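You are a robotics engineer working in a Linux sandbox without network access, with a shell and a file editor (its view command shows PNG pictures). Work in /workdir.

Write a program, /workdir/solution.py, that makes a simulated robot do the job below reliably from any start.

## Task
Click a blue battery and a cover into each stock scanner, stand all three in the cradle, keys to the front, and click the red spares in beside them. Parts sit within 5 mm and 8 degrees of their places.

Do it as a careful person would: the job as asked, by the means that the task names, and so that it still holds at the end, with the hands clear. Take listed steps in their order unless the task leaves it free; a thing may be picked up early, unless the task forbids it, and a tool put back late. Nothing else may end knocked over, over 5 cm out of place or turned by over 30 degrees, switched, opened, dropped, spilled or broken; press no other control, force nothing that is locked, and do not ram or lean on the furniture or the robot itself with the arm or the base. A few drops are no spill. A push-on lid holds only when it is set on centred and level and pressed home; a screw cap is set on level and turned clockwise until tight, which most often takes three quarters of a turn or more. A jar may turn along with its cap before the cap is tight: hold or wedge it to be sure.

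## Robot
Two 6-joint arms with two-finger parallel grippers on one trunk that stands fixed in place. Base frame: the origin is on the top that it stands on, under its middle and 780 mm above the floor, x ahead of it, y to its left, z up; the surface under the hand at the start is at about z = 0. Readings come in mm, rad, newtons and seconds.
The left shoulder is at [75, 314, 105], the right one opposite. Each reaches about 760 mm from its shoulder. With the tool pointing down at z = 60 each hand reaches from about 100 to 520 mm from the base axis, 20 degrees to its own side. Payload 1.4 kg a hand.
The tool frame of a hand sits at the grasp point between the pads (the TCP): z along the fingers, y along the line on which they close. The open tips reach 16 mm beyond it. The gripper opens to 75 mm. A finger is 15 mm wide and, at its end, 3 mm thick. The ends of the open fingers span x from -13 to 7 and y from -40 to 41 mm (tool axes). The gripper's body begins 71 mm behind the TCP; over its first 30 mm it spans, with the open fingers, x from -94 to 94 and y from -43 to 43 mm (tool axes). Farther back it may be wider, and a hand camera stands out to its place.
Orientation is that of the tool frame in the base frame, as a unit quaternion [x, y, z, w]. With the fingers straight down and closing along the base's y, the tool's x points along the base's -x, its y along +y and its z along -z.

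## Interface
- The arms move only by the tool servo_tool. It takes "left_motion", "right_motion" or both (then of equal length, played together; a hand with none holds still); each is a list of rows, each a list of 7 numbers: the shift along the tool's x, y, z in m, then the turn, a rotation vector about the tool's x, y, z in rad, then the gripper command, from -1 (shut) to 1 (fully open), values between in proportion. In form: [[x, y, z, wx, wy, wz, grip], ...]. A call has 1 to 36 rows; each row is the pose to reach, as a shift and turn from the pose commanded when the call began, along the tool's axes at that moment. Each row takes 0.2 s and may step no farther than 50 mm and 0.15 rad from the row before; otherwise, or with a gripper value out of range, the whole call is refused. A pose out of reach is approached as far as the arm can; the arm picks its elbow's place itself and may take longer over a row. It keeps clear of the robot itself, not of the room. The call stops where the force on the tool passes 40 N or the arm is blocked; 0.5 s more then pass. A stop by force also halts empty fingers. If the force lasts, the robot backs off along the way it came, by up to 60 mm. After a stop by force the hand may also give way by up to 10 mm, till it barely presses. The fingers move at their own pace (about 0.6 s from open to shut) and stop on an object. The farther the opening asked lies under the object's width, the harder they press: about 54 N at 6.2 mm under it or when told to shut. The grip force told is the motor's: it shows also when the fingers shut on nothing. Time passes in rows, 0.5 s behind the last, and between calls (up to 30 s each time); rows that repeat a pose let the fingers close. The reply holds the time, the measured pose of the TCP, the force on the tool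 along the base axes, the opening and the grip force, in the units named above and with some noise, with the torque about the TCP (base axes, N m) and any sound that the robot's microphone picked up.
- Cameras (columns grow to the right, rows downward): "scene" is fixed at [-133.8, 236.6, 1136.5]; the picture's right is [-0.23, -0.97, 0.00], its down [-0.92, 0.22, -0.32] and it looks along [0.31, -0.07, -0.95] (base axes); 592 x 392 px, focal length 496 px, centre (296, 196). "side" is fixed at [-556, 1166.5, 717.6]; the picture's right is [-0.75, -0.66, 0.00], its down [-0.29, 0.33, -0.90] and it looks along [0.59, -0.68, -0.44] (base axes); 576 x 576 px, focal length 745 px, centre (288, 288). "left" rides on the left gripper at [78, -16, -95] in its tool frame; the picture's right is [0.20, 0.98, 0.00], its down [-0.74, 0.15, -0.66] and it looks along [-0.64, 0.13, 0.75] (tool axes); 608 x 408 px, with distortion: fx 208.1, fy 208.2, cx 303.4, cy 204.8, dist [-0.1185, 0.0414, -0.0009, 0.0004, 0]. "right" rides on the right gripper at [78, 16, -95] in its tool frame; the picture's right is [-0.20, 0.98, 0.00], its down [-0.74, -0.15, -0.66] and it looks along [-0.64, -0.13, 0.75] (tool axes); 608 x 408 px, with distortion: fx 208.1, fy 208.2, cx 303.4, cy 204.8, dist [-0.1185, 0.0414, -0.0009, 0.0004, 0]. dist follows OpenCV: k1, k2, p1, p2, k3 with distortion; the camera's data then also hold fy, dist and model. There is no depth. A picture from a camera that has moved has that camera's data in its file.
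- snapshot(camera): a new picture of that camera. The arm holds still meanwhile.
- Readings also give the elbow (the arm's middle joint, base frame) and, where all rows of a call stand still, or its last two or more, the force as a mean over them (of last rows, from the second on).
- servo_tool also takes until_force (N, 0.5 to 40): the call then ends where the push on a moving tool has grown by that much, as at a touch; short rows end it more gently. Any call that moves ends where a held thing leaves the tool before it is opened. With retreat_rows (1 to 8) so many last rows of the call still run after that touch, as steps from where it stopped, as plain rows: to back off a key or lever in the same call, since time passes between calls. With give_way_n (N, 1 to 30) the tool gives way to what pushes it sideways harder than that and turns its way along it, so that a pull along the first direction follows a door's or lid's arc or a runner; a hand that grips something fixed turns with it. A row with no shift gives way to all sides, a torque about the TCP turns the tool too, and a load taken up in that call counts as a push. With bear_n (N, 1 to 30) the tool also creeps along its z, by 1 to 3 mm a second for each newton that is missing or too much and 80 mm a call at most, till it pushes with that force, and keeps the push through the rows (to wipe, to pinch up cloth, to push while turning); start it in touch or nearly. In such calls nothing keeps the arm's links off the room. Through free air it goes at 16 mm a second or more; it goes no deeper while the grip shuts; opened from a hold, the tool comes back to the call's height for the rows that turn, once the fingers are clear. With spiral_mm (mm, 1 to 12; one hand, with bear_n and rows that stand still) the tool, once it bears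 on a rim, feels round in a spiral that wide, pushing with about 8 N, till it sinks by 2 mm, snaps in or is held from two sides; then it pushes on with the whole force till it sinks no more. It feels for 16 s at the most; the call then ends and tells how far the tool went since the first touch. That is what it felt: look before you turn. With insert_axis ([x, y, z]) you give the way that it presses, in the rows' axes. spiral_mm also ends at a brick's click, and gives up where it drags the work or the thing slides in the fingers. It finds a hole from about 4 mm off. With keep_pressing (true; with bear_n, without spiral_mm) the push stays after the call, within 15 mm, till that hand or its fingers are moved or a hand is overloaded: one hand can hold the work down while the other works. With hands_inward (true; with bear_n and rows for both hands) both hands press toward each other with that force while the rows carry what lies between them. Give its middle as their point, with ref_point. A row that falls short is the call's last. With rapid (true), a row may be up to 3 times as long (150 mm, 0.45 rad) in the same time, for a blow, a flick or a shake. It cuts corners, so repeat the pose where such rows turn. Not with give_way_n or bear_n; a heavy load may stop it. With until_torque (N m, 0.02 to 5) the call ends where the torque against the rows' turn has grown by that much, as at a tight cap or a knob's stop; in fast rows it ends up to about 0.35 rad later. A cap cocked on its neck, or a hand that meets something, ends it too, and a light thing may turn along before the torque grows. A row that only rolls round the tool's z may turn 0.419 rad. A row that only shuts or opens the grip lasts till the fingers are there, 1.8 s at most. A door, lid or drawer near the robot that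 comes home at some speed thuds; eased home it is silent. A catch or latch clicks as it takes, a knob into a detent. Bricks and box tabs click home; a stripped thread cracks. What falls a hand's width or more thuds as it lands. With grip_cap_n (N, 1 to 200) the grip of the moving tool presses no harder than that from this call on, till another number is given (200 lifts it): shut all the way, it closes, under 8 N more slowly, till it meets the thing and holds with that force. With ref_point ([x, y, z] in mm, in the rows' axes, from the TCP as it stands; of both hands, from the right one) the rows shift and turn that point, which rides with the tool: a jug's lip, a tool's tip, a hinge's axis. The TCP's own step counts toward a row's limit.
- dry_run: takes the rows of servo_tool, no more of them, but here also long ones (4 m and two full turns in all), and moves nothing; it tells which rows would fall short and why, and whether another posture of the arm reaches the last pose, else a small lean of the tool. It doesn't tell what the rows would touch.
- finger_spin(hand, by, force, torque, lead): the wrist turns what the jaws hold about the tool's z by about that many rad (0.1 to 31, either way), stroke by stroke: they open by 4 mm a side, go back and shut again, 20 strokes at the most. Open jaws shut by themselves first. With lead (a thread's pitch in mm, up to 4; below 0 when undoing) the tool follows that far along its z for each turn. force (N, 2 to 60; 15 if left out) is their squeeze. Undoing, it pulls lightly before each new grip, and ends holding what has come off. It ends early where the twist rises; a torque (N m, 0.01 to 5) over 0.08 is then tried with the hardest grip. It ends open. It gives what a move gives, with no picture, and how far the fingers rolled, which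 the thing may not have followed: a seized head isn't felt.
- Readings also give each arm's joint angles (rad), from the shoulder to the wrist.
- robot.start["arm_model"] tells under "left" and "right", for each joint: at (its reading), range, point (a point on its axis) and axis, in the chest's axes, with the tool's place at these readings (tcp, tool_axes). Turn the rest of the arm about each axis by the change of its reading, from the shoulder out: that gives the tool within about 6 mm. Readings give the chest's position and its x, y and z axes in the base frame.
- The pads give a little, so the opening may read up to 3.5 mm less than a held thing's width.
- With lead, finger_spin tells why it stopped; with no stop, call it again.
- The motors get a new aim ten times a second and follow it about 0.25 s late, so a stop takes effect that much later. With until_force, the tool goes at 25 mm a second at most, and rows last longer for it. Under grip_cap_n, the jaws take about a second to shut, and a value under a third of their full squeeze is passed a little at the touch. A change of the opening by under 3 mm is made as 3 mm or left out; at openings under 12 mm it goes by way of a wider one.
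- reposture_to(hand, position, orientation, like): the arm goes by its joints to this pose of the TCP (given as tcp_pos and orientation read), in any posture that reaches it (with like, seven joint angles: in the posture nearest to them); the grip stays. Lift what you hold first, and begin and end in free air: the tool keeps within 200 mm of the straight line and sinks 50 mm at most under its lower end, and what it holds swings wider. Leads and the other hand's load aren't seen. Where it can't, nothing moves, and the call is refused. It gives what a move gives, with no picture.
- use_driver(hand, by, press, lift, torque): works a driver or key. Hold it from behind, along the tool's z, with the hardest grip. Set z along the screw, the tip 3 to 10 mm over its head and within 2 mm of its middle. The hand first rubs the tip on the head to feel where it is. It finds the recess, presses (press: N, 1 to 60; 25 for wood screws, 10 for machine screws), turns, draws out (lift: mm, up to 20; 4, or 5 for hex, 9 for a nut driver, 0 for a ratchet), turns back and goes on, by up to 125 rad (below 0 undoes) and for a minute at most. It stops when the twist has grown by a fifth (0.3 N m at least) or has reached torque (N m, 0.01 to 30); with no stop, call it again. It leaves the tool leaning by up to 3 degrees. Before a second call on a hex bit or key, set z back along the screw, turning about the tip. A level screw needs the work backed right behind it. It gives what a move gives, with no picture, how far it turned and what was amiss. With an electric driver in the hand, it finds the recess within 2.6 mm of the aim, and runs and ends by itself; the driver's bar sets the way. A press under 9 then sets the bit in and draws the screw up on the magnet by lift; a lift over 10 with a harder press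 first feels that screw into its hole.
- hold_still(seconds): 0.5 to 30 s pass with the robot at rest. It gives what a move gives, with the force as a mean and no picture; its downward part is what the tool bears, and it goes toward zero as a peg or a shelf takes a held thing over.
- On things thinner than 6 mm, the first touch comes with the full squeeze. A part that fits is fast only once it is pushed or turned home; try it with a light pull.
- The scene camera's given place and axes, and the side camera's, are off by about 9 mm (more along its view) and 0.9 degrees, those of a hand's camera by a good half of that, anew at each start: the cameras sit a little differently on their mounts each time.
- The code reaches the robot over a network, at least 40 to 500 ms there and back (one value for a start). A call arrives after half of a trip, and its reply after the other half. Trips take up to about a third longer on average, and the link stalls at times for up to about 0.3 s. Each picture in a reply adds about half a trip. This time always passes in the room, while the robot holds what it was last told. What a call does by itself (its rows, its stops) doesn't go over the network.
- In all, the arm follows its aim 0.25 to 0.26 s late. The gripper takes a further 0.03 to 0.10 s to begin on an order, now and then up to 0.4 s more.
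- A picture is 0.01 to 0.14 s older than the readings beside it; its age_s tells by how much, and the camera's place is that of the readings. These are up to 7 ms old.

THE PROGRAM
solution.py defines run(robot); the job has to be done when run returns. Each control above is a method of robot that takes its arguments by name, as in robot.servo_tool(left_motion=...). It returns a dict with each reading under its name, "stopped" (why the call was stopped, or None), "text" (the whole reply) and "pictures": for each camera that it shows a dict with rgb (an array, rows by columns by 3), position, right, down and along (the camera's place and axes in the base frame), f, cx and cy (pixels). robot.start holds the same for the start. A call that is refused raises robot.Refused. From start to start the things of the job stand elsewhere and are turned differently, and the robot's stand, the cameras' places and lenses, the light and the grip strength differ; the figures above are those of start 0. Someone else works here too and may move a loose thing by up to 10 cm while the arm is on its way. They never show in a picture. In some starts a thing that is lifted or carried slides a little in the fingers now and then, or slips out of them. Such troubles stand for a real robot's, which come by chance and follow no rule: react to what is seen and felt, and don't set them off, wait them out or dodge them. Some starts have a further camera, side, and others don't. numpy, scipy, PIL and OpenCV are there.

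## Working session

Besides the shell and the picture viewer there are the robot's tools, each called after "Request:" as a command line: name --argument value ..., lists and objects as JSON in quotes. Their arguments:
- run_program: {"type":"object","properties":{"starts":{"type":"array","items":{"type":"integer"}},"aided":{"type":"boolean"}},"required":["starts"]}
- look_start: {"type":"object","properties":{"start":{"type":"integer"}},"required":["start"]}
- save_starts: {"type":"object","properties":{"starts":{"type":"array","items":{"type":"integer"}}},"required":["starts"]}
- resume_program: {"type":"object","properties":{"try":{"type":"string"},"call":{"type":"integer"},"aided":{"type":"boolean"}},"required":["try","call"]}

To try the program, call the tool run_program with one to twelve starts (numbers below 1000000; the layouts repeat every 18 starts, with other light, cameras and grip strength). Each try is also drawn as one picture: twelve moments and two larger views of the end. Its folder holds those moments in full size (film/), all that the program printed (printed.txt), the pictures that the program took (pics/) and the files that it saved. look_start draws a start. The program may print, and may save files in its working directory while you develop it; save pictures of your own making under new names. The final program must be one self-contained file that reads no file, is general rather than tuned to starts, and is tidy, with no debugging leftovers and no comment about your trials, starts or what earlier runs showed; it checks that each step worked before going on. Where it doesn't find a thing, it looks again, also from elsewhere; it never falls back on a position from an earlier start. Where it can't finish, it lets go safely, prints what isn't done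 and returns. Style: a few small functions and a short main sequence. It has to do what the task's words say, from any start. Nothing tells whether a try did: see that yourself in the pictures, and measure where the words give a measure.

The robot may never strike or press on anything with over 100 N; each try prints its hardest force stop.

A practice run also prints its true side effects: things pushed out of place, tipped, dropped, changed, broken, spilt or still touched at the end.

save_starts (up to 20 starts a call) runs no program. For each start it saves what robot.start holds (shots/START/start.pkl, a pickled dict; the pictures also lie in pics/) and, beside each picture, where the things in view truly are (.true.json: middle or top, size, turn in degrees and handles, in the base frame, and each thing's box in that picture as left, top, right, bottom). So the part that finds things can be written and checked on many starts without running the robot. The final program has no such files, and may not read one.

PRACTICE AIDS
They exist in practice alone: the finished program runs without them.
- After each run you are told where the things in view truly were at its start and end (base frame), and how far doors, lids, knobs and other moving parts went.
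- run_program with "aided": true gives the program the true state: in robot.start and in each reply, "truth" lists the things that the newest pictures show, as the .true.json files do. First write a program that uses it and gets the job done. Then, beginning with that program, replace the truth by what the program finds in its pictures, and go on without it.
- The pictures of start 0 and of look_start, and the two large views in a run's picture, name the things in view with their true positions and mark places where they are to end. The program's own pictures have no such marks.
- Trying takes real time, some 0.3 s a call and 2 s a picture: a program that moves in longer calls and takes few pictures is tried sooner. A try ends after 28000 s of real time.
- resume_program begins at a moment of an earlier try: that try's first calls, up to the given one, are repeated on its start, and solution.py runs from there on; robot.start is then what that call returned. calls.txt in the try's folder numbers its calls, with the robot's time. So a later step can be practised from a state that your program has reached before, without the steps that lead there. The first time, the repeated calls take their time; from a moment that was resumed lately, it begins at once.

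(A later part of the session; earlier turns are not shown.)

```bash
cd /workdir/dev; cat src/p1.py
```

```text
"""Fits batteries and covers to the stock scanners, stands them in the cradle, adds the spares.

Lengths are in mm. A pose is a 4x4 matrix; a small motion is a shift and a rotation vector.
A part's own frame has x along its length, z up and the origin in the middle of its underside.
"""
import collections
import contextlib
import functools
import itertools

import cv2
import numpy as np
from scipy.ndimage import gaussian_filter1d, maximum_filter, maximum_filter1d
from scipy.sparse.csgraph import dijkstra
from scipy.spatial.distance import pdist, squareform
from scipy.spatial.transform import Rotation

X, Y, Z = np.eye(3)
DEG = np.pi / 180
inv, norm = np.linalg.inv, np.linalg.norm
RANDOM = np.random.default_rng(0)


class Trouble(Exception):
    """A step did not work out; it may be tried again."""


class NoRoom(Trouble):
    """An arm has no free way to where it should go."""


# ---------------------------------------------------------------- geometry

def pose(shift=(0, 0, 0), turn=(0, 0, 0)):
    many = np.broadcast_shapes(np.shape(shift), np.shape(turn))[:-1]
    T = np.tile(np.eye(4), (*many, 1, 1))
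    turns = Rotation.from_rotvec(np.reshape(turn, (-1, 3))).as_matrix()
    T[..., :3, :3], T[..., :3, 3] = turns.reshape(*np.shape(turn), 3), shift
    return T


def motion(T):
    return np.r_[T[:3, 3], Rotation.from_matrix(T[:3, :3]).as_rotvec()]


def moved(T, step):
    return T @ pose(step[:3], step[3:])


def apply(T, points):
    return np.asarray(points, float) @ np.swapaxes(T[..., :3, :3], -1, -2) + T[..., None, :3, 3]


def cross_matrix(v):
    return np.cross(np.eye(3), v)


def adjoint(T):
    R = T[:3, :3]
    return np.block([[R, cross_matrix(T[:3, 3]) @ R], [np.zeros((3, 3)), R]])


def unit(v):
    return v / (norm(v, axis=-1, keepdims=True) + 1e-12)


def heading(v):
    return np.arctan2(v[1], v[0]) / DEG


def flat(place, yaw=0):
    return pose(place, Z * yaw * DEG)


def hand_pose(place, yaw=0, tilt=0):
    """Fingers down, then raised by tilt toward the heading yaw; the camera is behind them."""
    return flat(place, yaw) @ pose(turn=Y * (180 - tilt) * DEG)


def gap(a, b):
    """Distance in mm and angle in degrees between two poses."""
    step = motion(inv(a) @ b)
    return norm(step[:3]), norm(step[3:]) / DEG


def corners(low, high):
    return np.array(list(itertools.product(*zip(low, high))), float)


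def box(T, low, high):
    """An obstacle: the pose of its middle and its half size."""
    return T @ pose(np.add(low, high) / 2), np.subtract(high, low) / 2


def distance(points, boxes):
    """Signed distance of each point from the nearest box."""
    poses, halves = map(np.array, zip(*boxes))
    beyond = np.abs(apply(inv(poses), points.reshape(-1, 3))) - halves[:, None]
    each = norm(np.maximum(beyond, 0), axis=-1) + np.minimum(beyond.max(-1), 0)
    return each.min(0).reshape(points.shape[:-1])


def above(tool, height):
    """A hand's pose raised within the plane of its fingers' faces."""
    across = tool[:3, 1]
    return pose(height * unit(Z - across[2] * across)) @ tool


# ---------------------------------------------------------------- arms

class Arm:
    """One arm, with a running estimate of how far its joints are from their readings."""

    JOINTS = [0, 1, 3, 4, 5, 6]
    STEADY_ERROR = np.array([.6, .9, .9, 1.5, 1.8, 1.5]) * DEG
    POSTURE_ERROR = np.array([.3, .3, .3, .5, .6, .5]) * DEG
    PLAY = np.array([.2, .2, .2, .6, .9, .6]) * DEG

    def __init__(self, robot, side):
        self.robot, self.side, self.reply = robot, side, robot.start
        model, chest = robot.start["arm_model"][side], np.array(robot.start["chest position"])
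        self.zero, self.limits, pivots, axes = (
            np.array(model[key], float)[self.JOINTS] for key in ("at", "range", "point", "axis"))
        self.pivots, self.axes = pivots + chest, unit(axes)
        self.base = pose((*self.pivots[0, :2], 0))
        self.twists = np.zeros((6, 4, 4))
        self.twists[:, :3, :3] = [cross_matrix(axis) for axis in self.axes]
        self.twists[:, :3, 3] = np.cross(self.pivots, self.axes)
        self.home = pose(model["tcp"] + chest,
                         Rotation.from_matrix(np.transpose(model["tool_axes"])).as_rotvec())
        camera = robot.start["pictures"][side]
        axes = np.transpose([camera[key] for key in ("right", "down", "along")])
        self.mount = inv(self.reading) @ pose(camera["position"],
                                              Rotation.from_matrix(axes).as_rotvec())
        self.errors, self.checked_at = np.zeros((2, 6)), self.value("joint angles")
        self.opening, self.load, self.clicks = 75., None, 0

    def value(self, name):
        return np.array(self.reply[f"{self.side}_{name}"], float)

    @property
    def reading(self):
        return pose(self.value("tcp_pos"), Rotation.from_quat(self.value("orientation")).as_rotvec())

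    @property
    def nearness(self):
        """How much of the error found in the last checked posture holds in the present one."""
        return np.exp(-norm(self.value("joint angles") - self.checked_at))

    @property
    def offsets(self):
        return self.errors[0] + self.errors[1] * self.nearness

    @property
    def joints(self):
        return self.value("joint angles")[self.JOINTS] + self.offsets

    @property
    def tool(self):
        return inv(self.to_reading(self.joints)) @ self.reading

    def to_reading(self, joints):
        return self.forward(joints - self.offsets) @ inv(self.forward(joints))

    def bearing(self, place):
        return heading(np.subtract(place[:2], self.pivots[0, :2]))

    def around(self, bearing, radius, height):
        return apply(self.base @ flat(0 * Z, bearing), [(radius, 0, height)])[0]

    def links(self, joints):
        angles = np.moveaxis(joints - self.zero, -1, 0)[..., None, None]
        turns = [np.eye(4) + np.sin(a) * K + (1 - np.cos(a)) * (K @ K)
                 for a, K in zip(angles, self.twists)]
        return list(itertools.accumulate(turns, np.matmul))

    def forward(self, joints):
        return self.links(joints)[-1] @ self.home

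    def jacobian(self, joints):
        return np.transpose([adjoint(link) @ np.r_[K[:3, 3], axis]
                             for link, K, axis in zip(self.links(joints), self.twists, self.axes)])

    def solve(self, target, joints=None, reserve=.03):
        """The joint angles that come nearest to a pose, and by how many mm they miss it."""
        if joints is None:
            joints = np.array([self.bearing(target[:3, 3]) * DEG * self.axes[0, 2],
                               .3, 1.5, 1.2, 1.57, 0])
        weights = np.array([1, 1, 1, 200, 200, 200])
        low, high = (self.limits + (reserve, -reserve)).T + self.offsets
        for _ in range(30):
            T = self.forward(joints)
            miss = weights * motion(inv(T) @ target)
            if norm(miss) < .01:
                break
            A = weights[:, None] * (adjoint(inv(T)) @ self.jacobian(joints))
            step = np.linalg.solve(A.T @ A + 100 * np.eye(6), A.T @ miss)
            A = A * np.where(step > 0, joints < high, joints > low)
            step = np.linalg.solve(A.T @ A + 100 * np.eye(6), A.T @ miss)
            joints = np.clip(joints + step / max(1, 2 * np.abs(step).max()), low, high)
            if norm(step) < 1e-4 * norm(miss):
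                break
        return joints, norm(miss)

    def balls(self, opening):
        """Middles and radii of balls that fill the hand, in the tool's frame."""
        half = opening / 2
        return np.array([(x, side * y, z, radius) for side in (-1, 1) for x, y, z, radius in (
            (3, half, 12, 4), (-9, half, 12, 4), (1, half + 1, -3, 5), (-18, half + 1, -3, 5),
            (0, half + 1, -17, 8), (-25, half + 1, -17, 8), (-5, half + 7, -40, 12),
            (-38, half + 7, -45, 12), (-5, half + 15, -62, 13), (-40, half + 15, -62, 13),
            (-74, half + 12, -66, 13), (-80, 30, -86, 16), (-45, 30, -86, 16), (-10, 30, -86, 16),
            (85, 16, -100, 16), (-44, 0, -150 + 25 * side, 38))])

    def room(self, target, boxes, opening, slack=1):
        """The bare arm's clearance at a pose; far below zero unless that is well within reach."""
        hand = self.balls(opening)
        if min(distance(apply(target, hand[:, :3]), boxes) - hand[:, 3]) < -9:
            return -99
        joints, miss = self.solve(target, reserve=.09)
        return self.clearance(joints, boxes, hand) if miss < slack else -99

    def clearance(self, joints, boxes, hand):
        """For each posture, the least room between the boxes and the arm with the balls of hand."""
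        links, forearm = self.links(joints), np.linspace(self.pivots[2], self.pivots[3], 5)
        points = np.concatenate([apply(links[5] @ self.home, hand[:, :3]), apply(links[2], forearm),
                                 apply(links[3], self.pivots[4:5])], axis=-2)
        room = distance(points, boxes) - np.r_[hand[:, 3], 40, 30, 30, 30, 45, 50]
        from_base = norm(points[..., :-6, :2] - self.pivots[0, :2], axis=-1) - 70
        return np.minimum(room.min(-1), from_base[..., hand[:, 3] < 5].min(-1))

    def route(self, goal, boxes, margin=22):
        """A short chain of postures that keeps the margin, or as much as its ends allow."""
        start, hand = self.joints, self.balls(self.value("width"))
        if self.load:
            hand = np.r_[hand, np.pad(apply(self.load.in_hand, self.load.kind.hull), ((0, 0), (0, 1)))]
        nodes, weights = [start, goal], np.array([1, 1, 1, .5, .5, .2])
        ends = [(self.forward(q)[:3, 3], self.clearance(q, boxes, hand)) for q in nodes]
        if ends[1][1] < -4:
            raise NoRoom(f"the {self.side} arm has no room where it should go")

        def roomy(postures):
            places = self.forward(postures)[..., :3, 3]
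            allowed = [room - 2 + norm(places - end, axis=-1) / 8 for end, room in ends]
            least = np.minimum(margin, np.min(allowed, 0))
            return np.all(self.clearance(postures, boxes, hand) >= least)

        @functools.cache
        def free(a, b):
            count = int(norm((nodes[a] - nodes[b]) * weights) * 30) + 3
            return roomy(np.linspace(nodes[a], nodes[b], count))

        def shortest():
            lengths = squareform(pdist(nodes * weights) + .1)
            while (before := dijkstra(lengths, indices=1, return_predecessors=True)[1])[0] >= 0:
                chain = [0]
                while chain[-1] != 1:
                    chain.append(before[chain[-1]])
                blocked = [leg for leg in zip(chain, chain[1:]) if not free(*sorted(leg))]
                if not blocked:
                    return [nodes[k] for k in chain]
                lengths[blocked[0]] = lengths[blocked[0][::-1]] = 0

        if free(0, 1):
            return nodes
        for spread in (0, 20, 40, 60, 90, 120):
            for share, (up, back) in itertools.product(
                    np.linspace(0, 1, 7), ((35, 0), (90, 0), (90, 80), (90, 160), (140, 120))):
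                between = start + share * (goal - start)
                T = self.forward(between) @ flat(0 * Z, RANDOM.normal(0, spread / 2))
                T[:3, 3] += (up * Z - back * unit((T[:3, 3] - self.pivots[0]) * (1, 1, 0))
                             + RANDOM.normal(0, spread, 3) * (1, 1, .4))
                via, _ = self.solve(T, between)
                if roomy(via):
                    nodes.append(via)
            if chain := shortest():
                return chain
        raise NoRoom(f"the {self.side} arm has no free way")

    def send(self, steps, **options):
        """Play steps (poses seen from the tool as it stands) and return why they were stopped."""
        grip = self.opening / 37.5 - 1
        rows = [[*map(float, motion(step) * (1e-3, 1e-3, 1e-3, 1, 1, 1)), grip] for step in steps]
        self.reply = self.robot.servo_tool(**{f"{self.side}_motion": rows}, **options)
        self.clicks += "snap" in str(self.reply.get("heard"))
        return self.reply["stopped"]

    def follow(self, readings):
        origin = self.reading
        for first in range(0, len(readings), 35):
            part = readings[first:first + 35]
            stopped = self.send([inv(origin) @ T for T in (*part, part[-1])])
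            if stopped:
                raise Trouble(f"the {self.side} arm was stopped: {stopped}")
            origin = part[-1]

    def travel(self, target, boxes):
        """Go to a pose through free air, or as near to it as the arm can."""
        chain = self.route(self.solve(target)[0], boxes)
        path = np.vstack([np.linspace(a, b, 60) for a, b in zip(chain, chain[1:])])
        poses = self.forward(path - self.offsets)
        rows = np.cumsum([0] + [max(np.divide(gap(a, b), (28, 5.5)))
                                for a, b in zip(poses, poses[1:])])
        eased = (1 - np.cos(np.linspace(0, np.pi, int(rows[-1] * np.pi / 2) + 3)[1:])) / 2
        path = np.transpose([np.interp(eased * rows[-1], rows, angle) for angle in path.T])
        self.follow(list(self.forward(path - self.offsets)))

    def line(self, target, stride=15, **options):
        """Go straight to a pose; returns why the move was stopped, if it was."""
        goal = self.to_reading(self.solve(target, self.joints)[0]) @ target
        step = motion(inv(self.reading) @ goal)
        count = min(35, int(max(norm(step[:3]) / stride, norm(step[3:]) / .08)) + 1)
        return self.send([moved(np.eye(4), step * min(1, k / count))
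                          for k in range(1, count + 2)], **options)

    def settle(self, target, within=1.):
        """Go straight to a pose and take out what friction and sag leave over."""
        for _ in range(5):
            stopped = self.line(target)
            if stopped:
                raise Trouble(f"the {self.side} arm was stopped: {stopped}")
            off, turned = gap(self.tool, target)
            if off < within and turned < .8 * within:
                break

    def shift(self, by, **options):
        return self.line(pose(by) @ self.tool, **options)

    def bear(self, force, rows, **options):
        """Press straight down."""
        down = [float(share) for share in -self.tool[2, :3]]
        return self.send([np.eye(4)] * rows, bear_n=force, insert_axis=down, **options)

    def grip(self, opening):
        self.opening = float(opening)
        self.send([np.eye(4)])
        return float(self.value("width"))
```

```bash
cd /workdir/dev; cat src/p2.py
```

```text
# ---------------------------------------------------------------- what the parts look like

LIGHT, YELLOW, BLUE, RED, WHITE = np.array(
    [(2, 2, 2), (3, 3, -6), (-3, -3, 6), (6, -3, -3), (0, 6, 0)]) / 6
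WALL = 4.2
EDGE = np.dtype([("point", float, 3), ("along", float, 3), ("face", float, 3), ("side", float, 3),
                 ("colour", float, 3), ("outline", bool), ("radius", float), ("room", float)])


def edge(a, b, count, face, side, colour, outline=False, radius=0, room=99):
    """Points from a to b where the colour falls off toward side; room is the way to its like."""
    a, b = np.array(a, float), np.array(b, float)
    return [(a + (b - a) * (k + .5) / count, unit(b - a), face, side, colour, outline, radius, room)
            for k in range(count)]


def patch(middle, size, counts, colour, room, face=Z):
    """The borders of a rectangle on a level face."""
    found = []
    for (along, across), count, sign in (
            (*pair, sign) for pair in zip(((X, Y), (Y, X)), counts) for sign in (-1, 1)):
        centre = middle + sign * across * (across[:2] @ size) / 2
        half = along * max((along[:2] @ size) / 2 - 1.5, .4)
        found += edge(centre - half, centre + half, count, face, sign * across, colour, room=room)
    return found


def block(middle, size, counts, colour, radius=0, room=99):
    """The edges of a block, each of which counts where it lies on the block's outline."""
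    half, found = np.array(size) / 2 - radius, []
    for (along, a, b), count in zip(((X, Y, Z), (Y, Z, X), (Z, X, Y)), counts):
        for face, side in itertools.product((a, -a), (b, -b)):
            centre, reach = middle + (face + side) * half, along * (along @ half - 2)
            found += edge(centre - reach, centre + reach, count, face, side, colour,
                          True, radius, room)
    return found


def well(floor):
    """The low black wall round a battery's seat."""
    found = []
    for sign in (-1, 1):
        for place, size, counts in ((19 * Y, (57.3, 2.8, WALL), (14, 0, 0)),
                                    (30.05 * X, (2.8, 35.2, WALL), (0, 9, 0))):
            found += block(floor + sign * place + WALL / 2 * Z, size, counts, -LIGHT, room=3)
    return found


def battery_edges(seat, height, colour, label=WHITE):
    return (patch(seat + height * Z, (44.35, 26.3), (12, 8), label, 3)
            + block(seat + height / 2 * Z, (55, 33.3, height), (12, 8, 2), colour))


def filled_well(floor, height, *colours):
    return (battery_edges(floor + WALL * Z, height - WALL, *colours)
            + block(floor + WALL / 2 * Z, (62.9, 40.8, WALL), (12, 8, 0), -LIGHT, room=3))


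def cover_edges(seat, way):
    """A cover's stripes lie a little off its middle, toward one end or the other."""
    top = seat + (way / 2, 0, 18)
    stripes = [patch(top + 4.02 * k * X, (1.9, 28.2), (0, 3), LIGHT, 1.6) for k in range(-3, 4)]
    ends = [patch(top + 4.02 * k * X, (1.9, 28.2), (1, 0), LIGHT, 4) for k in range(-3, 4)]
    return (sum(stripes + ends, patch(top, (26, 28.2), (0, 7), LIGHT, 2.5))
            + block(seat + 9 * Z, (68.9, 47.4, 18), (14, 10, 2), -LIGHT))


def cradle_edges(*spares):
    """spares are the numbers of the bays that are filled."""
    found = []
    for rim in POCKETS:
        found += patch(rim, (33.9, 68), (7, 12), LIGHT, 3) + patch(rim, (27.2, 61.3), (7, 12), -LIGHT, 3)
    for k, bay in enumerate(BAYS):
        contacts = [patch(bay + y * Y, (8, 3), (2, 1), YELLOW, 2) for y in (-5, 0, 5)]
        found += filled_well(bay, 19, RED) if k in spares else sum(contacts, well(bay))
    return found


def card_edges():
    """The instruction card leans back; its origin is the middle of its front foot."""
    back, _, up = pose(turn=CARD_LEAN * Y)[:3, :3].T
    sides = [edge(s * 210 * Y + 3 * up, s * 210 * Y + 90 * up, 15, -back, s * Y, Z) for s in (-1, 1)]
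    return sum(sides, edge(-205 * Y, 205 * Y, 30, -back, -up, Z))


def transformed(edges, T):
    edges = edges.copy()
    edges["point"] = apply(T, edges["point"])
    for key in ("along", "face", "side"):
        edges[key] = (edges[key] @ T[:3, :3].T).round(9)
    return edges


class Kind:
    """A sort of part: its body, the hump on that (foot and size) and its sets of edges."""

    def __init__(self, name, size, *looks, hump=None, frame=np.eye(4)):
        self.name, self.size, self.is_scanner = name, np.array(size, float), "scanner" in name
        self.looks, self.is_single = [np.array(edges, EDGE) for edges in looks], size[1] > 300
        blocks = [(0 * Z, self.size), (0 * Z, self.size * (1 / 3, 1, 1))] + [hump] * bool(hump)
        spans = [foot + np.multiply(size, ((-.5, -.5, 0), (.5, .5, 1))) for foot, size in blocks]
        self.hull = np.vstack([corners(*span) for span in spans])
        self.solids = [box(frame, *span) for span in spans[::2]]

    def boxes(self, T):
        return [(T @ middle, half) for middle, half in self.solids]

    def middle(self, T):
        return apply(T, [self.size * Z / 2])[0]

    def alike(self, T):
        """The poses in which it looks and fits as it does at T."""
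        return [T] if self.is_scanner or self.is_single else [T, T @ flat(0 * Z, 180)]

    def guesses(self, middle, radius, fallen):
        """Many poses in which it may lie round middle: flat, or in any way after a fall."""
        count, turn = (3000, .35) if self.is_single else (30000 if fallen else 20000, np.pi)
        places = (middle + RANDOM.uniform(-radius, radius, (count, 3))) * (1, 1, 0) + 6 * Z
        poses = pose(places, Z * RANDOM.uniform(-turn, turn, (count, 1)))
        if not fallen:
            return poses
        leans = RANDOM.normal(size=(count, 3)) * (1, 1, 0) * RANDOM.uniform(0, 25 * DEG, (count, 1))
        turns = pose(turn=leans) @ RANDOM.choice(RESTS, count, p=(.4, .2, .15, .15, .05, .05))
        points = apply(turns, self.hull)
        turns[:, :3, 3] = (Z * RANDOM.exponential(8, (count, 1)) - 2 * Z
                           - points.min(1) - np.ptp(points, axis=1) * (.5, .5, 0))
        return poses @ turns


SEAT = np.array([-11.7, 0, 20.5])
BAYS = [np.array([0, y, 12.2]) for y in (-151, -89)]
POCKETS = [np.array([.5, y, 44]) for y in (134.8, 59.6, -15.5)]
CARD_LEAN = 30 * DEG
BODY = (block(10.25 * Z, (149.55, 53.5, 20.5), (30, 12, 2), YELLOW, 4)
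        + patch(-15.75 * X, (104.7, 44.8), (16, 10), -YELLOW, 4, -Z)
        + patch(-15.3 * X, (11, 27.4), (3, 8), RED, 4, -Z))

BATTERY = Kind("blue battery", (56, 34, 14), battery_edges(0 * Z, 14, BLUE))
SPARE = Kind("red spare", (56, 34, 19), battery_edges(0 * Z, 19, RED))
COVER = Kind("cover", (70, 48, 18), *(cover_edges(0 * Z, way) for way in (1, -1)))
EMPTY = Kind("empty scanner", (150, 54, 20.5), BODY + well(SEAT), hump=(SEAT, (63, 41, WALL)))
LOADED = Kind("scanner with battery", EMPTY.size,
              BODY + filled_well(SEAT, 14, (0, 0, 1), (1, 0, -.4)), hump=(SEAT, (63, 41, 14)))
CLOSED = Kind("scanner with cover", EMPTY.size, *(BODY + cover_edges(SEAT, way) for way in (1, -1)),
              hump=(SEAT, COVER.size))
CRADLE = Kind("cradle", (100, 364, 16), cradle_edges(), cradle_edges(0), cradle_edges(1),
              hump=(POCKETS[1] * (1, 1, 0), (36, 220, 44)))
CARD = Kind("card", (170, 432, 310), card_edges(), frame=pose(turn=CARD_LEAN * Y) @ pose(80 * X))

RESTS = [pose(turn=turn * 90 * DEG) for turn in (0 * X, 2 * X, X, -X, Y, -Y)]


def rest_of(T):
    """The turn that lays a part on the side which is the lowest at T."""
    return max(RESTS, key=lambda rest: rest[2] @ (*T[2, :3], 0))


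def finger_edges(width):
    found, facing = [], np.array([.6, 0, -.8])
    for s in (-1, 1):
        for a, b, count, side in (((-17.5, 0, 5), (-44.9, 0, -35), 14, (-.3, -s, .3)),
                                  ((5, 3, 8), (5.9, 5.6, -10), 6, s * Y),
                                  ((5.9, 8.2, -18), (5.9, 18.1, -42), 10, s * Y),
                                  ((5, .5, 14), (5, 1.5, 14), 2, X + Z)):
            ends = (np.array([a, b]) + Y * width / 2) * (1, s, 1)
            found += edge(*ends, count, facing, side, -LIGHT)
    return np.array(found, EDGE)


def gripper_solids(width):
    """Corner points of convex pieces that make up the fingers and the gripper's body."""
    sections = [(16, -13, 7, 3), (-15, -32, 7, 8), (-38, -48, 7, 18), (-60, -88, 7, 30)]
    rings = [corners((back, 0, z), (front, thick, z)) + Y * width / 2
             for z, back, front, thick in sections]
    fingers = [np.vstack(pair) * (1, s, 1) for s in (-1, 1) for pair in zip(rings, rings[1:])]
    return fingers + [corners((-95, -70, -100), (7, 70, -58))]


# ---------------------------------------------------------------- pictures

Sight = collections.namedtuple("Sight", "share pose covariance support")


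def best_of(sights):
    return max(sights, key=lambda sight: sight.share)


class View:
    """A picture of a hand camera. Poses here are in the camera's frame."""

    def __init__(self, picture):
        self.lens = {key: picture[key] for key in ("f", "fy", "cx", "cy", "dist")}
        self.image = cv2.GaussianBlur(np.float32(picture["rgb"]), (5, 5), .6)
        self.hidden = np.zeros(self.image.shape[:2], np.float32)

    def project(self, points):
        x, y = np.moveaxis(points[..., :2] / np.maximum(points[..., 2:], 1), -1, 0)
        k1, k2, p1, p2, k3 = self.lens["dist"]
        r = np.minimum(x * x + y * y, 25)
        bulge = 1 + r * (k1 + r * (k2 + r * k3))
        u = x * bulge + 2 * p1 * x * y + p2 * (r + 2 * x * x)
        v = y * bulge + 2 * p2 * x * y + p1 * (r + 2 * y * y)
        return np.stack([self.lens["f"] * u + self.lens["cx"],
                         self.lens["fy"] * v + self.lens["cy"]], -1)

    def hide(self, points):
        """Leave out the pixels that a convex solid covers."""
        outline = cv2.convexHull(np.int32(np.clip(self.project(points), -2000, 2000)))
        cv2.fillConvexPoly(self.hidden, outline, 1)
        cv2.polylines(self.hidden, [outline], True, 1, 5)

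    def sample(self, pixels):
        """Colours at a grid of pixels, and whether each can be seen."""
        pixels = np.float32(np.clip(pixels, -9, 2000))
        hidden = cv2.remap(self.hidden, pixels, None, cv2.INTER_LINEAR, borderValue=1)
        return cv2.remap(self.image, pixels, None, cv2.INTER_CUBIC), hidden < .1

    def lay_out(self, edges, T):
        """The edges that face the camera: their pixels, normals, scales and pose derivatives."""
        if inv(T)[2, 3] < SEAT[2] / 2:  # from its key side, a scanner hides what is on its back
            edges = edges[edges["point"][:, 2] < SEAT[2] - 1]
        points, along, face, side = (transformed(edges, T)[key] for key in EDGE.names[:4])
        front, flank = (face * points).sum(1) < 0, (side * points).sum(1) < 0
        out = unit(np.cross(along, points))
        out *= np.sign((out * (side + face * edges["outline"][:, None])).sum(1))[:, None]
        points += out * edges["radius"][:, None]
        pixels = self.project(points)
        slopes = np.stack([self.project(points + .01 * e) - pixels for e in (X, Y, Z)], -1) * 100
        normal = unit(np.einsum("nij,nj->ni", slopes, along))[:, ::-1] * (1, -1)
        slope = np.einsum("ni,nij->nj", normal, slopes)
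        sign = np.sign((slope * out).sum(1))[:, None]
        normal, slope = normal * sign, slope * sign
        scale = np.where(edges["outline"], (slope * out).sum(1), np.abs((slope * side).sum(1)))
        seen = (np.where(edges["outline"], front != flank, front) & (points[:, 2] > 20)
                & (edges["room"] * scale > 1.4) & self.sample(pixels[None])[1][0])
        change = np.c_[slope, np.cross(points, slope)] @ adjoint(T)
        return edges[seen], pixels[seen], normal[seen], scale[seen], change[seen]

    def contrast(self, edges, pixels, normal, offsets):
        """How sharply each edge's colour falls at the offsets along its normal, and how bright."""
        def across(shift):
            line = pixels[:, None] + normal[:, None] * (offsets + shift)[:, None]
            samples = [self.sample(line + k * normal[:, None, ::-1] * (1, -1)) for k in (-1, 0, 1)]
            return np.mean([colour for colour, _ in samples], 0), samples[1][1]
        (inner, seen_inner), (outer, seen_outer) = across(-.5), across(.5)
        fall = np.einsum("nsc,nc->ns", inner - outer, edges["colour"]) * (seen_inner & seen_outer)
        return fall, (inner + outer).mean(2) / 2 + 15

    def snap(self, edges, T, spread, reach):
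        """The best of many poses drawn round T, judged by the edges within reach pixels."""
        edges, pixels, normal, _, change = self.lay_out(edges, T)
        if len(edges) < 12:
            return T
        fall, light = self.contrast(edges, pixels, normal, np.arange(-reach, reach + .1, .5))
        strength, best = np.tanh(np.maximum(fall / light - .015, 0) / .06), np.zeros(6)
        for blur, share in ((reach / 3, 1), (reach / 6, .4), (reach / 12, .15)):
            blurred = gaussian_filter1d(maximum_filter1d(strength, int(blur) | 1), blur / 2 + .5)
            steps = np.vstack([best, best + RANDOM.normal(size=(2500, 6)) * spread * share])
            cells = np.clip(np.rint(2 * (steps @ change.T + reach)), 0, 4 * reach).astype(int)
            best = steps[(blurred[np.arange(len(edges)), cells].mean(1)
                          - .01 * ((steps / spread) ** 2).sum(1)).argmax()]
        return moved(T, best)

    def refine(self, edges, T, prior, spread):
        """Fit a pose to the nearest edges, and tell which share of them match."""
        covariance = np.diag(spread ** 2)
        for reach in (3, 3, 2, 2, 1.5, 1.5):
            seen, pixels, normal, scale, change = self.lay_out(edges, T)
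            if len(seen) < 20:
                return Sight(0, T, covariance, 0)
            offsets = np.arange(-reach - .25, reach + .3, .25)
            fall, light = self.contrast(seen, pixels, normal, offsets)
            near = np.abs(offsets) <= np.minimum(reach, seen["room"] * scale)[:, None]
            rows, peak = np.arange(len(seen)), np.where(near, fall, -999).argmax(1)
            a, b, c = (fall[rows, peak + k] for k in (-1, 0, 1))
            sharp = (b > .022 * light[rows, peak]) & (b >= a) & (b >= c)
            miss = offsets[peak] + (a - c) / np.minimum(a - 2 * b + c, -1e-6) / 8
            pull, step = motion(inv(T) @ prior) / spread ** 2, np.zeros(6)
            for _ in range(3):
                weight = sharp / (1 + ((miss - change @ step) * 4 / reach) ** 2) / .5 ** 2
                covariance = inv(change.T @ (weight[:, None] * change) + np.diag(spread ** -2))
                step = covariance @ (change.T @ (weight * miss) + pull)
            T = moved(T, step)
        match, crosswise = sharp & (np.abs(miss - change @ step) < .8), np.abs(seen["along"][:, 1]) > .9
        share = min(match[which].sum() / max(which.sum(), least)
                    for which, least in ((crosswise, 4), (~crosswise, 20)))
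        return Sight(share, T, covariance, match.sum() - (~match).sum())

    def fit(self, edges, T, spread):
        """Find a part's pose near T; spread tells how far off T may be, in mm and degrees."""
        spread = np.multiply(spread, (1, 1, 1, DEG, DEG, DEG))
        fits = [self.refine(edges, T, T, spread)]
        for reach in (14, 30):
            if fits[-1].share < .85:
                near = self.snap(edges, self.snap(edges, T, spread, reach), spread / 3, 8)
                fits.append(self.refine(edges, near, T, spread))
        return best_of(fits)

    def find(self, kind, T, spread):
        return best_of(self.fit(edges, T, spread) for edges in kind.looks)

    def edge_maps(self, colours):
        """For each colour and each of 16 ways in the picture, how sharply it falls off that way."""
        image, maps = cv2.GaussianBlur(self.image, (5, 5), .8), []
        ways = np.float32([flat(0 * Z, k * 22.5)[:2, 0] for k in range(16)])
        for colour in np.float32(colours):
            level, light = image @ colour, image.mean(2) + 15
            fall = -np.stack(np.gradient(level)[::-1], -1)
            strength = np.tanh(np.maximum(norm(fall, axis=-1) / light - .01, 0) / .05)
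            if abs(colour.sum()) < .01 and colour @ YELLOW > -1:
                strength *= cv2.dilate(np.uint8(level > .15 * light), np.ones((5, 5)))
            maps += [strength * np.maximum(unit(fall) @ way, 0) ** 4 * (self.hidden == 0)
                     for way in ways]
        return maps

    def agreement(self, edges, layers, poses, maps):
        """For each of many poses, by how much the edges found outweigh the edges missing."""
        eye = inv(poses)[:, None, :3, 3]
        rays = edges["point"] - eye
        front, flank = (np.einsum("nmi,mi->nm", rays, edges[key]) < 0 for key in ("face", "side"))
        seen = np.where(edges["outline"], front != flank, front)
        seen &= (eye[..., 2] > SEAT[2] / 2) | (edges["point"][:, 2] < SEAT[2] - 1)
        n, m = np.nonzero(seen)
        out, turns = unit(np.cross(edges["along"][m], rays[n, m])), poses[n, :3, :3]
        outward = edges["side"] + edges["face"] * edges["outline"][:, None]
        out *= np.sign((out * outward[m]).sum(1))[:, None]
        points = np.einsum("nij,nj->ni", turns, rays[n, m] + out * edges["radius"][m, None])
        way = np.rint(heading(np.einsum("nij,nj->in", turns, out)) / 22.5).astype(int) % 16
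        u, v = np.clip(np.rint(self.project(points)), 0, np.array(maps.shape[:0:-1]) - 1).astype(int).T
        return np.bincount(n, maps[16 * layers[m] + way, v, u], len(poses))

    def candidates(self, kind, poses, spread, count):
        """Breed the likeliest poses of a kind from many guesses, by steps of about spread."""
        edges = kind.looks[0][kind.looks[0]["room"] > 2]
        edges = edges[::max(2, len(edges) // 120)]
        colours, layers = np.unique(edges["colour"], axis=0, return_inverse=True)
        sharp, blind = self.edge_maps(colours), np.pad(self.hidden[1:-1, 1:-1], 1, constant_values=1)
        for reach in (9, 7, 5, 5, 3, 3, 1):
            maps = np.array([np.where(blind, -.1, cv2.blur(cv2.dilate(one, np.ones((reach, reach))),
                                                           (reach, reach)) - .35) for one in sharp])
            scores = np.concatenate([self.agreement(edges, layers, poses[k:k + 2000], maps)
                                     for k in range(0, len(poses), 2000)])
            best = distinct(kind, poses[np.argsort(-scores)[:5000]], 15 * reach)
            steps = RANDOM.normal(size=(len(best), 400 // reach, 6)) * spread * reach / 9
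            steps[:, 0] = 0
            poses = (best[:, None] @ pose(steps[..., :3], steps[..., 3:] * DEG)).reshape(-1, 4, 4)
        return best[:count]


def distinct(kind, poses, count):
    """The first so many poses, without those that are much like an earlier one."""
    marks = np.array([apply(T, kind.hull[[0, 3, 5]]).reshape(-1, 9) for T in kind.alike(poses)])
    kept, left = [], np.arange(len(poses))
    while len(left) and len(kept) < count:
        kept.append(left[0])
        apart = norm(marks[:, left] - marks[0, left[0]], axis=-1).min(0)
        left = left[apart > 1.2 * min(kind.size[1], 54)]
    return poses[kept]
```

```bash
cd /workdir/dev; cat src/p3.py
```

```text
# ---------------------------------------------------------------- the map

# The mast and the plates that the arms stand on, in the base frame.
FIXTURES = [((-80, -55, 0), (30, 55, 900)), ((20, 200, 0), (95, 400, 10)),
            ((20, -400, 0), (95, -200, 10))]
# Room left for other things round the work, in the cradle's frame: behind, left and right.
MARGINS = [((302, -900, -8), (600, 900, 42)), ((338, -900, -8), (600, 900, 250)),
           ((318, -900, -8), (600, -572, 210)), ((100, 422, -8), (600, 900, 92)),
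           ((-40, -900, -8), (50, -575, 72))]


def floor(height):
    return box(np.eye(4), (-500, -1200, -200), (1200, 1200, height))


class Part:
    """share tells how well the part was seen; it is zero once the part is built in."""

    def __init__(self, kind, T):
        self.kind, self.pose, self.share, self.in_hand = kind, T, 0, None
        self.lost = self.astray = self.laid_out = False
        self.vain_searches = 0


class Hand(Arm):
    """An arm with its camera."""

    def __init__(self, robot, side):
        super().__init__(robot, side)
        self.given_mount, self.finger_pictures = self.mount, []
        self.as_gripped, self.parked = None, True

    @property
    def camera(self):
        return self.tool @ self.mount

    @property
    def span(self):
        return self.load.kind.size[np.abs(self.as_gripped[1, :3]).argmax()]

    @property
    def holding(self):
        return -9 < self.value("width") - self.span < 4

    def send(self, steps, **options):
        stopped = super().send(steps, **options)
        if self.load and not self.holding:
            raise Trouble(f"the {self.load.kind.name} is not in the fingers")
        return stopped

    def hold(self, part, T):
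        """Note that the fingers have a part that is at T."""
        self.load = part
        self.as_gripped = part.in_hand = inv(self.tool) @ T

    def calibrate(self, picture):
        """Find where the camera really sits from the open fingers, seen on many backgrounds."""
        self.finger_pictures.append(picture["rgb"])
        view = View({**picture, "rgb": np.mean(self.finger_pictures, 0)})
        sight = view.fit(finger_edges(75), inv(self.given_mount), (4, 4, 4, .3, .3, .3))
        if sight.share > .45:
            self.mount = inv(sight.pose)

    def view(self):
        """A new picture, without the fingers and the load; checks how the load sits."""
        picture = self.robot.snapshot(camera=self.side)["pictures"][self.side]
        width = self.value("width")
        if width > 74.5 and len(self.finger_pictures) < 8:
            self.calibrate(picture)
        view = View(picture)
        for solid in gripper_solids(width):
            view.hide(apply(inv(self.mount), solid))
        if self.load:
            self.check_load(view)
            view.hide(apply(inv(self.mount) @ self.load.in_hand, self.load.kind.hull))
        return view

    def check_load(self, view):
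        """A load may sink a little in the fingers; any other slide has to show clearly."""
        part, expected = self.load, inv(self.mount) @ self.as_gripped
        across, down = np.abs([self.as_gripped[1, :3], (self.tool @ self.as_gripped)[2, :3]])
        sunk = view.find(part.kind, expected, np.r_[.3 + .7 * across + 2 * down, 1 - across / 2])
        lowered = [inv(self.camera) @ pose(-depth * Z) @ self.tool @ part.in_hand
                   for depth in ((0,) if sunk.share > .75 else (0, 14, 28))]
        slid = max((view.find(part.kind, T, np.r_[7 - 5 * across, 2 + 8 * across]) for T in lowered),
                   key=lambda sight: sight.support)
        say('inhand', part.kind.name, '%.2f %d' % (sunk.share, sunk.support), six(inv(expected) @ sunk.pose), '%.2f %d' % (slid.share, slid.support), six(inv(expected) @ slid.pose))  # dev
        if slid.share > max(.55, sunk.share + .1) and slid.support > sunk.support + 13:
            part.in_hand = self.mount @ slid.pose
        elif sunk.share > .45:
            part.in_hand = self.mount @ sunk.pose


class Bench:
    """The hands and the parts. A Kalman filter keeps joint errors and part poses in agreement."""

    def __init__(self, robot):
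        self.hands = self.left, self.right = Hand(robot, "left"), Hand(robot, "right")
        self.parts, self.in_cradle, self.frame = [], [], None
        self.doubt = np.diag(np.tile(np.r_[Arm.STEADY_ERROR, Arm.POSTURE_ERROR], 2) ** 2)

    def all(self, *kinds):
        return [part for part in self.parts if part.kind in kinds and part.share]

    @property
    def cradle(self):
        return best_of(self.all(CRADLE))

    @property
    def lying(self):
        return ([part for part in self.parts if part.share and part.in_hand is None]
                + [Part(kind, self.cradle.pose @ seat) for kind, seat in self.in_cradle])

    def other(self, hand):
        return self.left if hand is self.right else self.right

    def slots(self, part):
        return 24 + 6 * self.parts.index(part) + np.arange(6)

    def add(self, kind, T):
        self.parts.append(Part(kind, T))
        self.doubt = np.pad(self.doubt, (0, 6))
        self.place(self.parts[-1], T)
        return self.parts[-1]

    def place(self, part, T, astray=False):
        """Start afresh on a part that is at about T: flat on the bench, unless it is astray."""
        part.pose = T if astray else flat((*part.kind.middle(T)[:2], 6), heading(T[:3, 0]))
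        part.in_hand, part.astray, slots = None, astray, self.slots(part)
        spread = (30, 30, 30, .3, .3, .3) if astray else (60, 60, 5, 0, 0, .35)
        self.doubt[slots], self.doubt[:, slots] = 0, 0
        self.doubt[slots, slots] = np.square(spread)

    def observe(self, hand, part, sight):
        """Take in a sight of a part, unless it disagrees with what is known."""
        arm, slots = 12 * self.hands.index(hand) + np.arange(12), self.slots(part)
        T = hand.camera @ sight.pose
        noise = sight.covariance + np.diag([0, 0, 0, 1, 1, 0]) * (DEG / 4) ** 2
        if (inv(part.pose) @ T)[0, 0] < 0 and len(part.kind.alike(T)) > 1:
            T, noise = T @ flat(0 * Z, 180), noise * np.outer([-1, -1, 1] * 2, [-1, -1, 1] * 2)
        miss, H = motion(inv(part.pose) @ T), np.zeros((6, len(self.doubt)))
        H[:, arm] = -np.tile(adjoint(inv(T)) @ hand.jacobian(hand.joints), 2)
        H[:, slots] = np.eye(6)
        kept, fresh = np.ones(len(self.doubt)), np.zeros(len(self.doubt))
        kept[arm[6:]] = hand.nearness
        fresh[slots] = np.square([.7, .7, .5, .005, .005, .005]) * (self.doubt[slots, slots] > 0)
        for play in (0, 1, 2) if sight.share > .55 else (0,):
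            fresh[arm[6:]] = (Arm.POSTURE_ERROR ** 2 * (1.02 - hand.nearness ** 2)
                              + (play * Arm.PLAY) ** 2)
            doubt = self.doubt * np.outer(kept, kept) + np.diag(fresh)
            weight = inv(H @ doubt @ H.T + noise * (1 + play))
            if miss @ weight @ miss < 25:
                break
        else:
            say('  obs REJECTED', part.kind.name, xyzw(part.pose), 'miss', six(inv(part.pose) @ T), 'chi %.0f' % (miss @ weight @ miss))  # dev
            return False
        say('  obs', part.kind.name, xyzw(part.pose), 'miss', six(inv(part.pose) @ T), 'chi %.0f' % (miss @ weight @ miss), play, 'dq', hand.offsets / DEG)  # dev
        gain = doubt @ H.T @ weight
        self.doubt, change = doubt - gain @ H @ doubt, gain @ miss
        hand.errors[1] *= hand.nearness
        hand.checked_at = hand.value("joint angles")
        for one, step in zip(self.hands, change[:24].reshape(2, 2, 6)):
            one.errors += step
        for one, step in zip(self.parts, change[24:].reshape(-1, 6)):
            one.pose = moved(one.pose, step)
        return True

    def update(self, hand, part, sight):
        """Take in a sight of a part that may have been moved; false unless it lies flat."""
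        if self.observe(hand, part, sight):
            return True
        self.place(part, hand.camera @ sight.pose)
        return self.observe(hand, part, sight)

    def view(self, hand):
        view = hand.view()
        for kind, seat in self.in_cradle:
            if kind is CLOSED:
                view.hide(apply(inv(hand.camera) @ self.cradle.pose @ seat, kind.hull))
        return view

    def spot(self, hand, view, kind, middle, radius, fallen=False):
        """Sights of a kind round middle, the best first."""
        steps, spread, count = (((5, 5, 5, 7, 7, 7), (3, 3, 3, 4, 4, 4), 12) if fallen
                                else ((6, 6, 0, 0, 0, 6), (5, 5, 5, 2, 2, 4), 6))
        guesses = inv(hand.camera) @ kind.guesses(middle, radius, fallen)
        guesses = list(view.candidates(kind, guesses, steps, 2 if kind.is_single else count))
        if kind.is_scanner:
            guesses += [T @ flat(0 * Z, 180) for T in guesses[:4]]
        sights, found = [view.find(kind, T, spread) for T in guesses], []
        for sight in sorted(sights, key=lambda sight: -(sight.support if fallen else sight.share)):
            place = kind.middle(hand.camera @ sight.pose)
            if fallen: say('   fallen? %.2f %d' % (sight.share, sight.support), place, (hand.camera @ sight.pose)[2, :3] * 100) if sight.support > 15 else 0  # dev
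            if (sight.share > (.55 if fallen else .68) and sight.support > 25 * fallen
                    and -8 < place[2] < 100 + kind.size[2] and norm((place - middle)[:2]) < 1.5 * radius
                    and all(distance(kind.middle(sight.pose), kind.boxes(one.pose)) > 8
                            for one in found)):
                found.append(sight)
        return found

    def owner(self, kind, T, margin=8):
        """The known part that lies where a part of this kind was seen, if any."""
        for part in self.lying:
            built_in = (kind, part.kind) in ((BATTERY, LOADED), (COVER, CLOSED))
            boxes = part.kind.boxes(part.pose)[:1 + built_in]
            if not part.lost and part.kind is not CARD and distance(kind.middle(T), boxes) < margin:
                return part

    def note(self, hand, view, kind, middle, radius):
        """Enter all parts of a kind that a view shows lying flat round middle."""
        for sight in self.spot(hand, view, kind, middle, radius):
            T = hand.camera @ sight.pose
            twins = [part for part in self.all(kind) if part.lost or kind.is_single]
            part = self.owner(kind, T) or (twins[0] if twins else self.add(kind, T))
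            say(' note', kind.name, '%.2f' % sight.share, xyzw(T))  # dev
            take_in = self.update if sight.share > part.share or part.lost else self.observe
            if part.kind is kind and part in self.parts and take_in(hand, part, sight):
                part.share, part.lost, part.vain_searches = max(part.share, sight.share), False, 0

    def track(self, hand, part):
        """A further look at a part that has just been located; false if it doesn't show."""
        sight = self.view(hand).find(part.kind, inv(hand.camera) @ part.pose, (2, 2, 2, 1, 1, 1))
        say('track', part.kind.name, '%.2f' % sight.share)  # dev
        return sight.share > .45 and self.observe(hand, part, sight)

    def locate(self, hand, part):
        """Look at a part; it may have been moved."""
        view = self.view(hand)
        sight = view.find(part.kind, inv(hand.camera) @ part.pose, (6, 6, 5, 1.5, 1.5, 4))
        say('locate', part.kind.name, '%.2f %d' % (sight.share, sight.support))  # dev
        if sight.share > .5 and self.observe(hand, part, sight):
            return
        for sight in [sight] if sight.share > .75 else self.spot(
                hand, view, part.kind, part.pose[:3, 3], 130):
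            if (self.owner(part.kind, hand.camera @ sight.pose) in (part, None)
                    and self.update(hand, part, sight)):
                return
        part.lost = True
        raise Trouble(f"the {part.kind.name} is not where it was")

    def obstacles(self, *but):
        """The fixtures, the parts, and those margins of the work that no part lies in."""
        boxes, parts = [box(np.eye(4), *fixture) for fixture in FIXTURES], self.lying
        if self.frame is not None:
            used = np.vstack([apply(p.pose, p.kind.hull) for p in parts if p.kind is not CARD])
            margins = [box(self.frame, *margin) for margin in MARGINS]
            boxes += [margin for margin in margins if distance(used, [margin]).min() > 6]
        return sum((part.kind.boxes(part.pose) for part in parts if part not in but), boxes)

    def go(self, hand, target, alone=True):
        """Take a hand to a pose, after the other one has made way."""
        if alone and not self.other(hand).parked:
            self.park(self.other(hand))
        hand.parked = False
        hand.travel(target, [floor(0)] + self.obstacles())

    def park(self, hand):
        bearing = 65 if hand is self.left else 0
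        self.go(hand, hand_pose(hand.around(bearing, 230, 150), bearing, 10), alone=False)
        hand.parked = True

    def look_out(self, hand, bearing, radius, tilt, kinds):
        """Look for parts from a place round the arm's base, if there is a way to it."""
        target = hand_pose(hand.around(bearing, radius, 150), bearing, tilt)
        with contextlib.suppress(NoRoom):
            self.go(hand, target)
            view, ahead = self.view(hand), target[:3, 2] / -target[2, 2]
            for kind in kinds:
                self.note(hand, view, kind, target[:3, 3] + 160 * ahead, 190)

    def survey(self, hand, wanted, lookouts):
        """Look from one place after another until the wanted numbers of parts are known."""
        for lookout in lookouts:
            if any(sum(not part.lost for part in self.all(kind)) < count
                   for kind, count in wanted.items()):
                self.look_out(hand, *lookout, wanted)

    def look_at(self, place, height, variety):
        """The nearer hand takes a picture of a place; variety is how oddly it may stand."""
        for _ in range(20):
            hand = min(self.hands, key=lambda hand: (
                norm(place - hand.base[:3, 3]) + 100 * bool(hand.load) + RANDOM.normal(0, variety)))
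            side = flat(place * (1, 1, 0), hand.bearing(place) + RANDOM.normal(0, 25 + variety / 3))
            back, up, tilt = RANDOM.uniform((20, -20, 5), (80, 25, 20))
            with contextlib.suppress(NoRoom):
                self.go(hand, side @ hand_pose((-back, 0, height + up), 0, tilt))
                if not hand.load and hand.opening < 75:
                    hand.grip(75)
                return hand, self.view(hand)
            variety += 5
        raise NoRoom("no hand can get a look at the place")

    def search(self, part):
        """Look for a lost part from ever new places, till two looks agree on how it lies."""
        kind, last, sights = part.kind, part.pose, []
        for look in range(12):
            variety = 10 * look + 30 * part.vain_searches
            aim = (kind.middle(part.pose) if sights
                   else kind.middle(last) + RANDOM.normal(0, variety * .6, 3) * (1, 1, 0))
            hand, view = self.look_at(aim, 110 + kind.size[0] / 2, variety)
            say('search', kind.name, look, hand.side, aim)  # dev
            again = view.find(kind, inv(hand.camera) @ part.pose, (8, 8, 8, 3, 3, 4))
            if sights: say('  again %.2f %d' % (again.share, again.support))  # dev
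            if sights and again.share > .55 and again.support > 20 and self.observe(hand, part, again):
                part.lost, part.vain_searches = False, 0
                say('FOUND', kind.name, kind.middle(part.pose), part.pose[2, :3] * 100, true_of(kind, part.pose))  # dev
                return
            sights = [sight for sight in self.spot(hand, view, kind, aim, 130, not kind.is_single)
                      if not self.owner(kind, hand.camera @ sight.pose, 2)]
            self.place(part, hand.camera @ sights[0].pose if sights else last,
                       astray=bool(sights) and not kind.is_single)
            if sights:
                self.observe(hand, part, sights[0])
        self.place(part, last)
        part.vain_searches += 1
        raise Trouble(f"the {kind.name} cannot be found")
```

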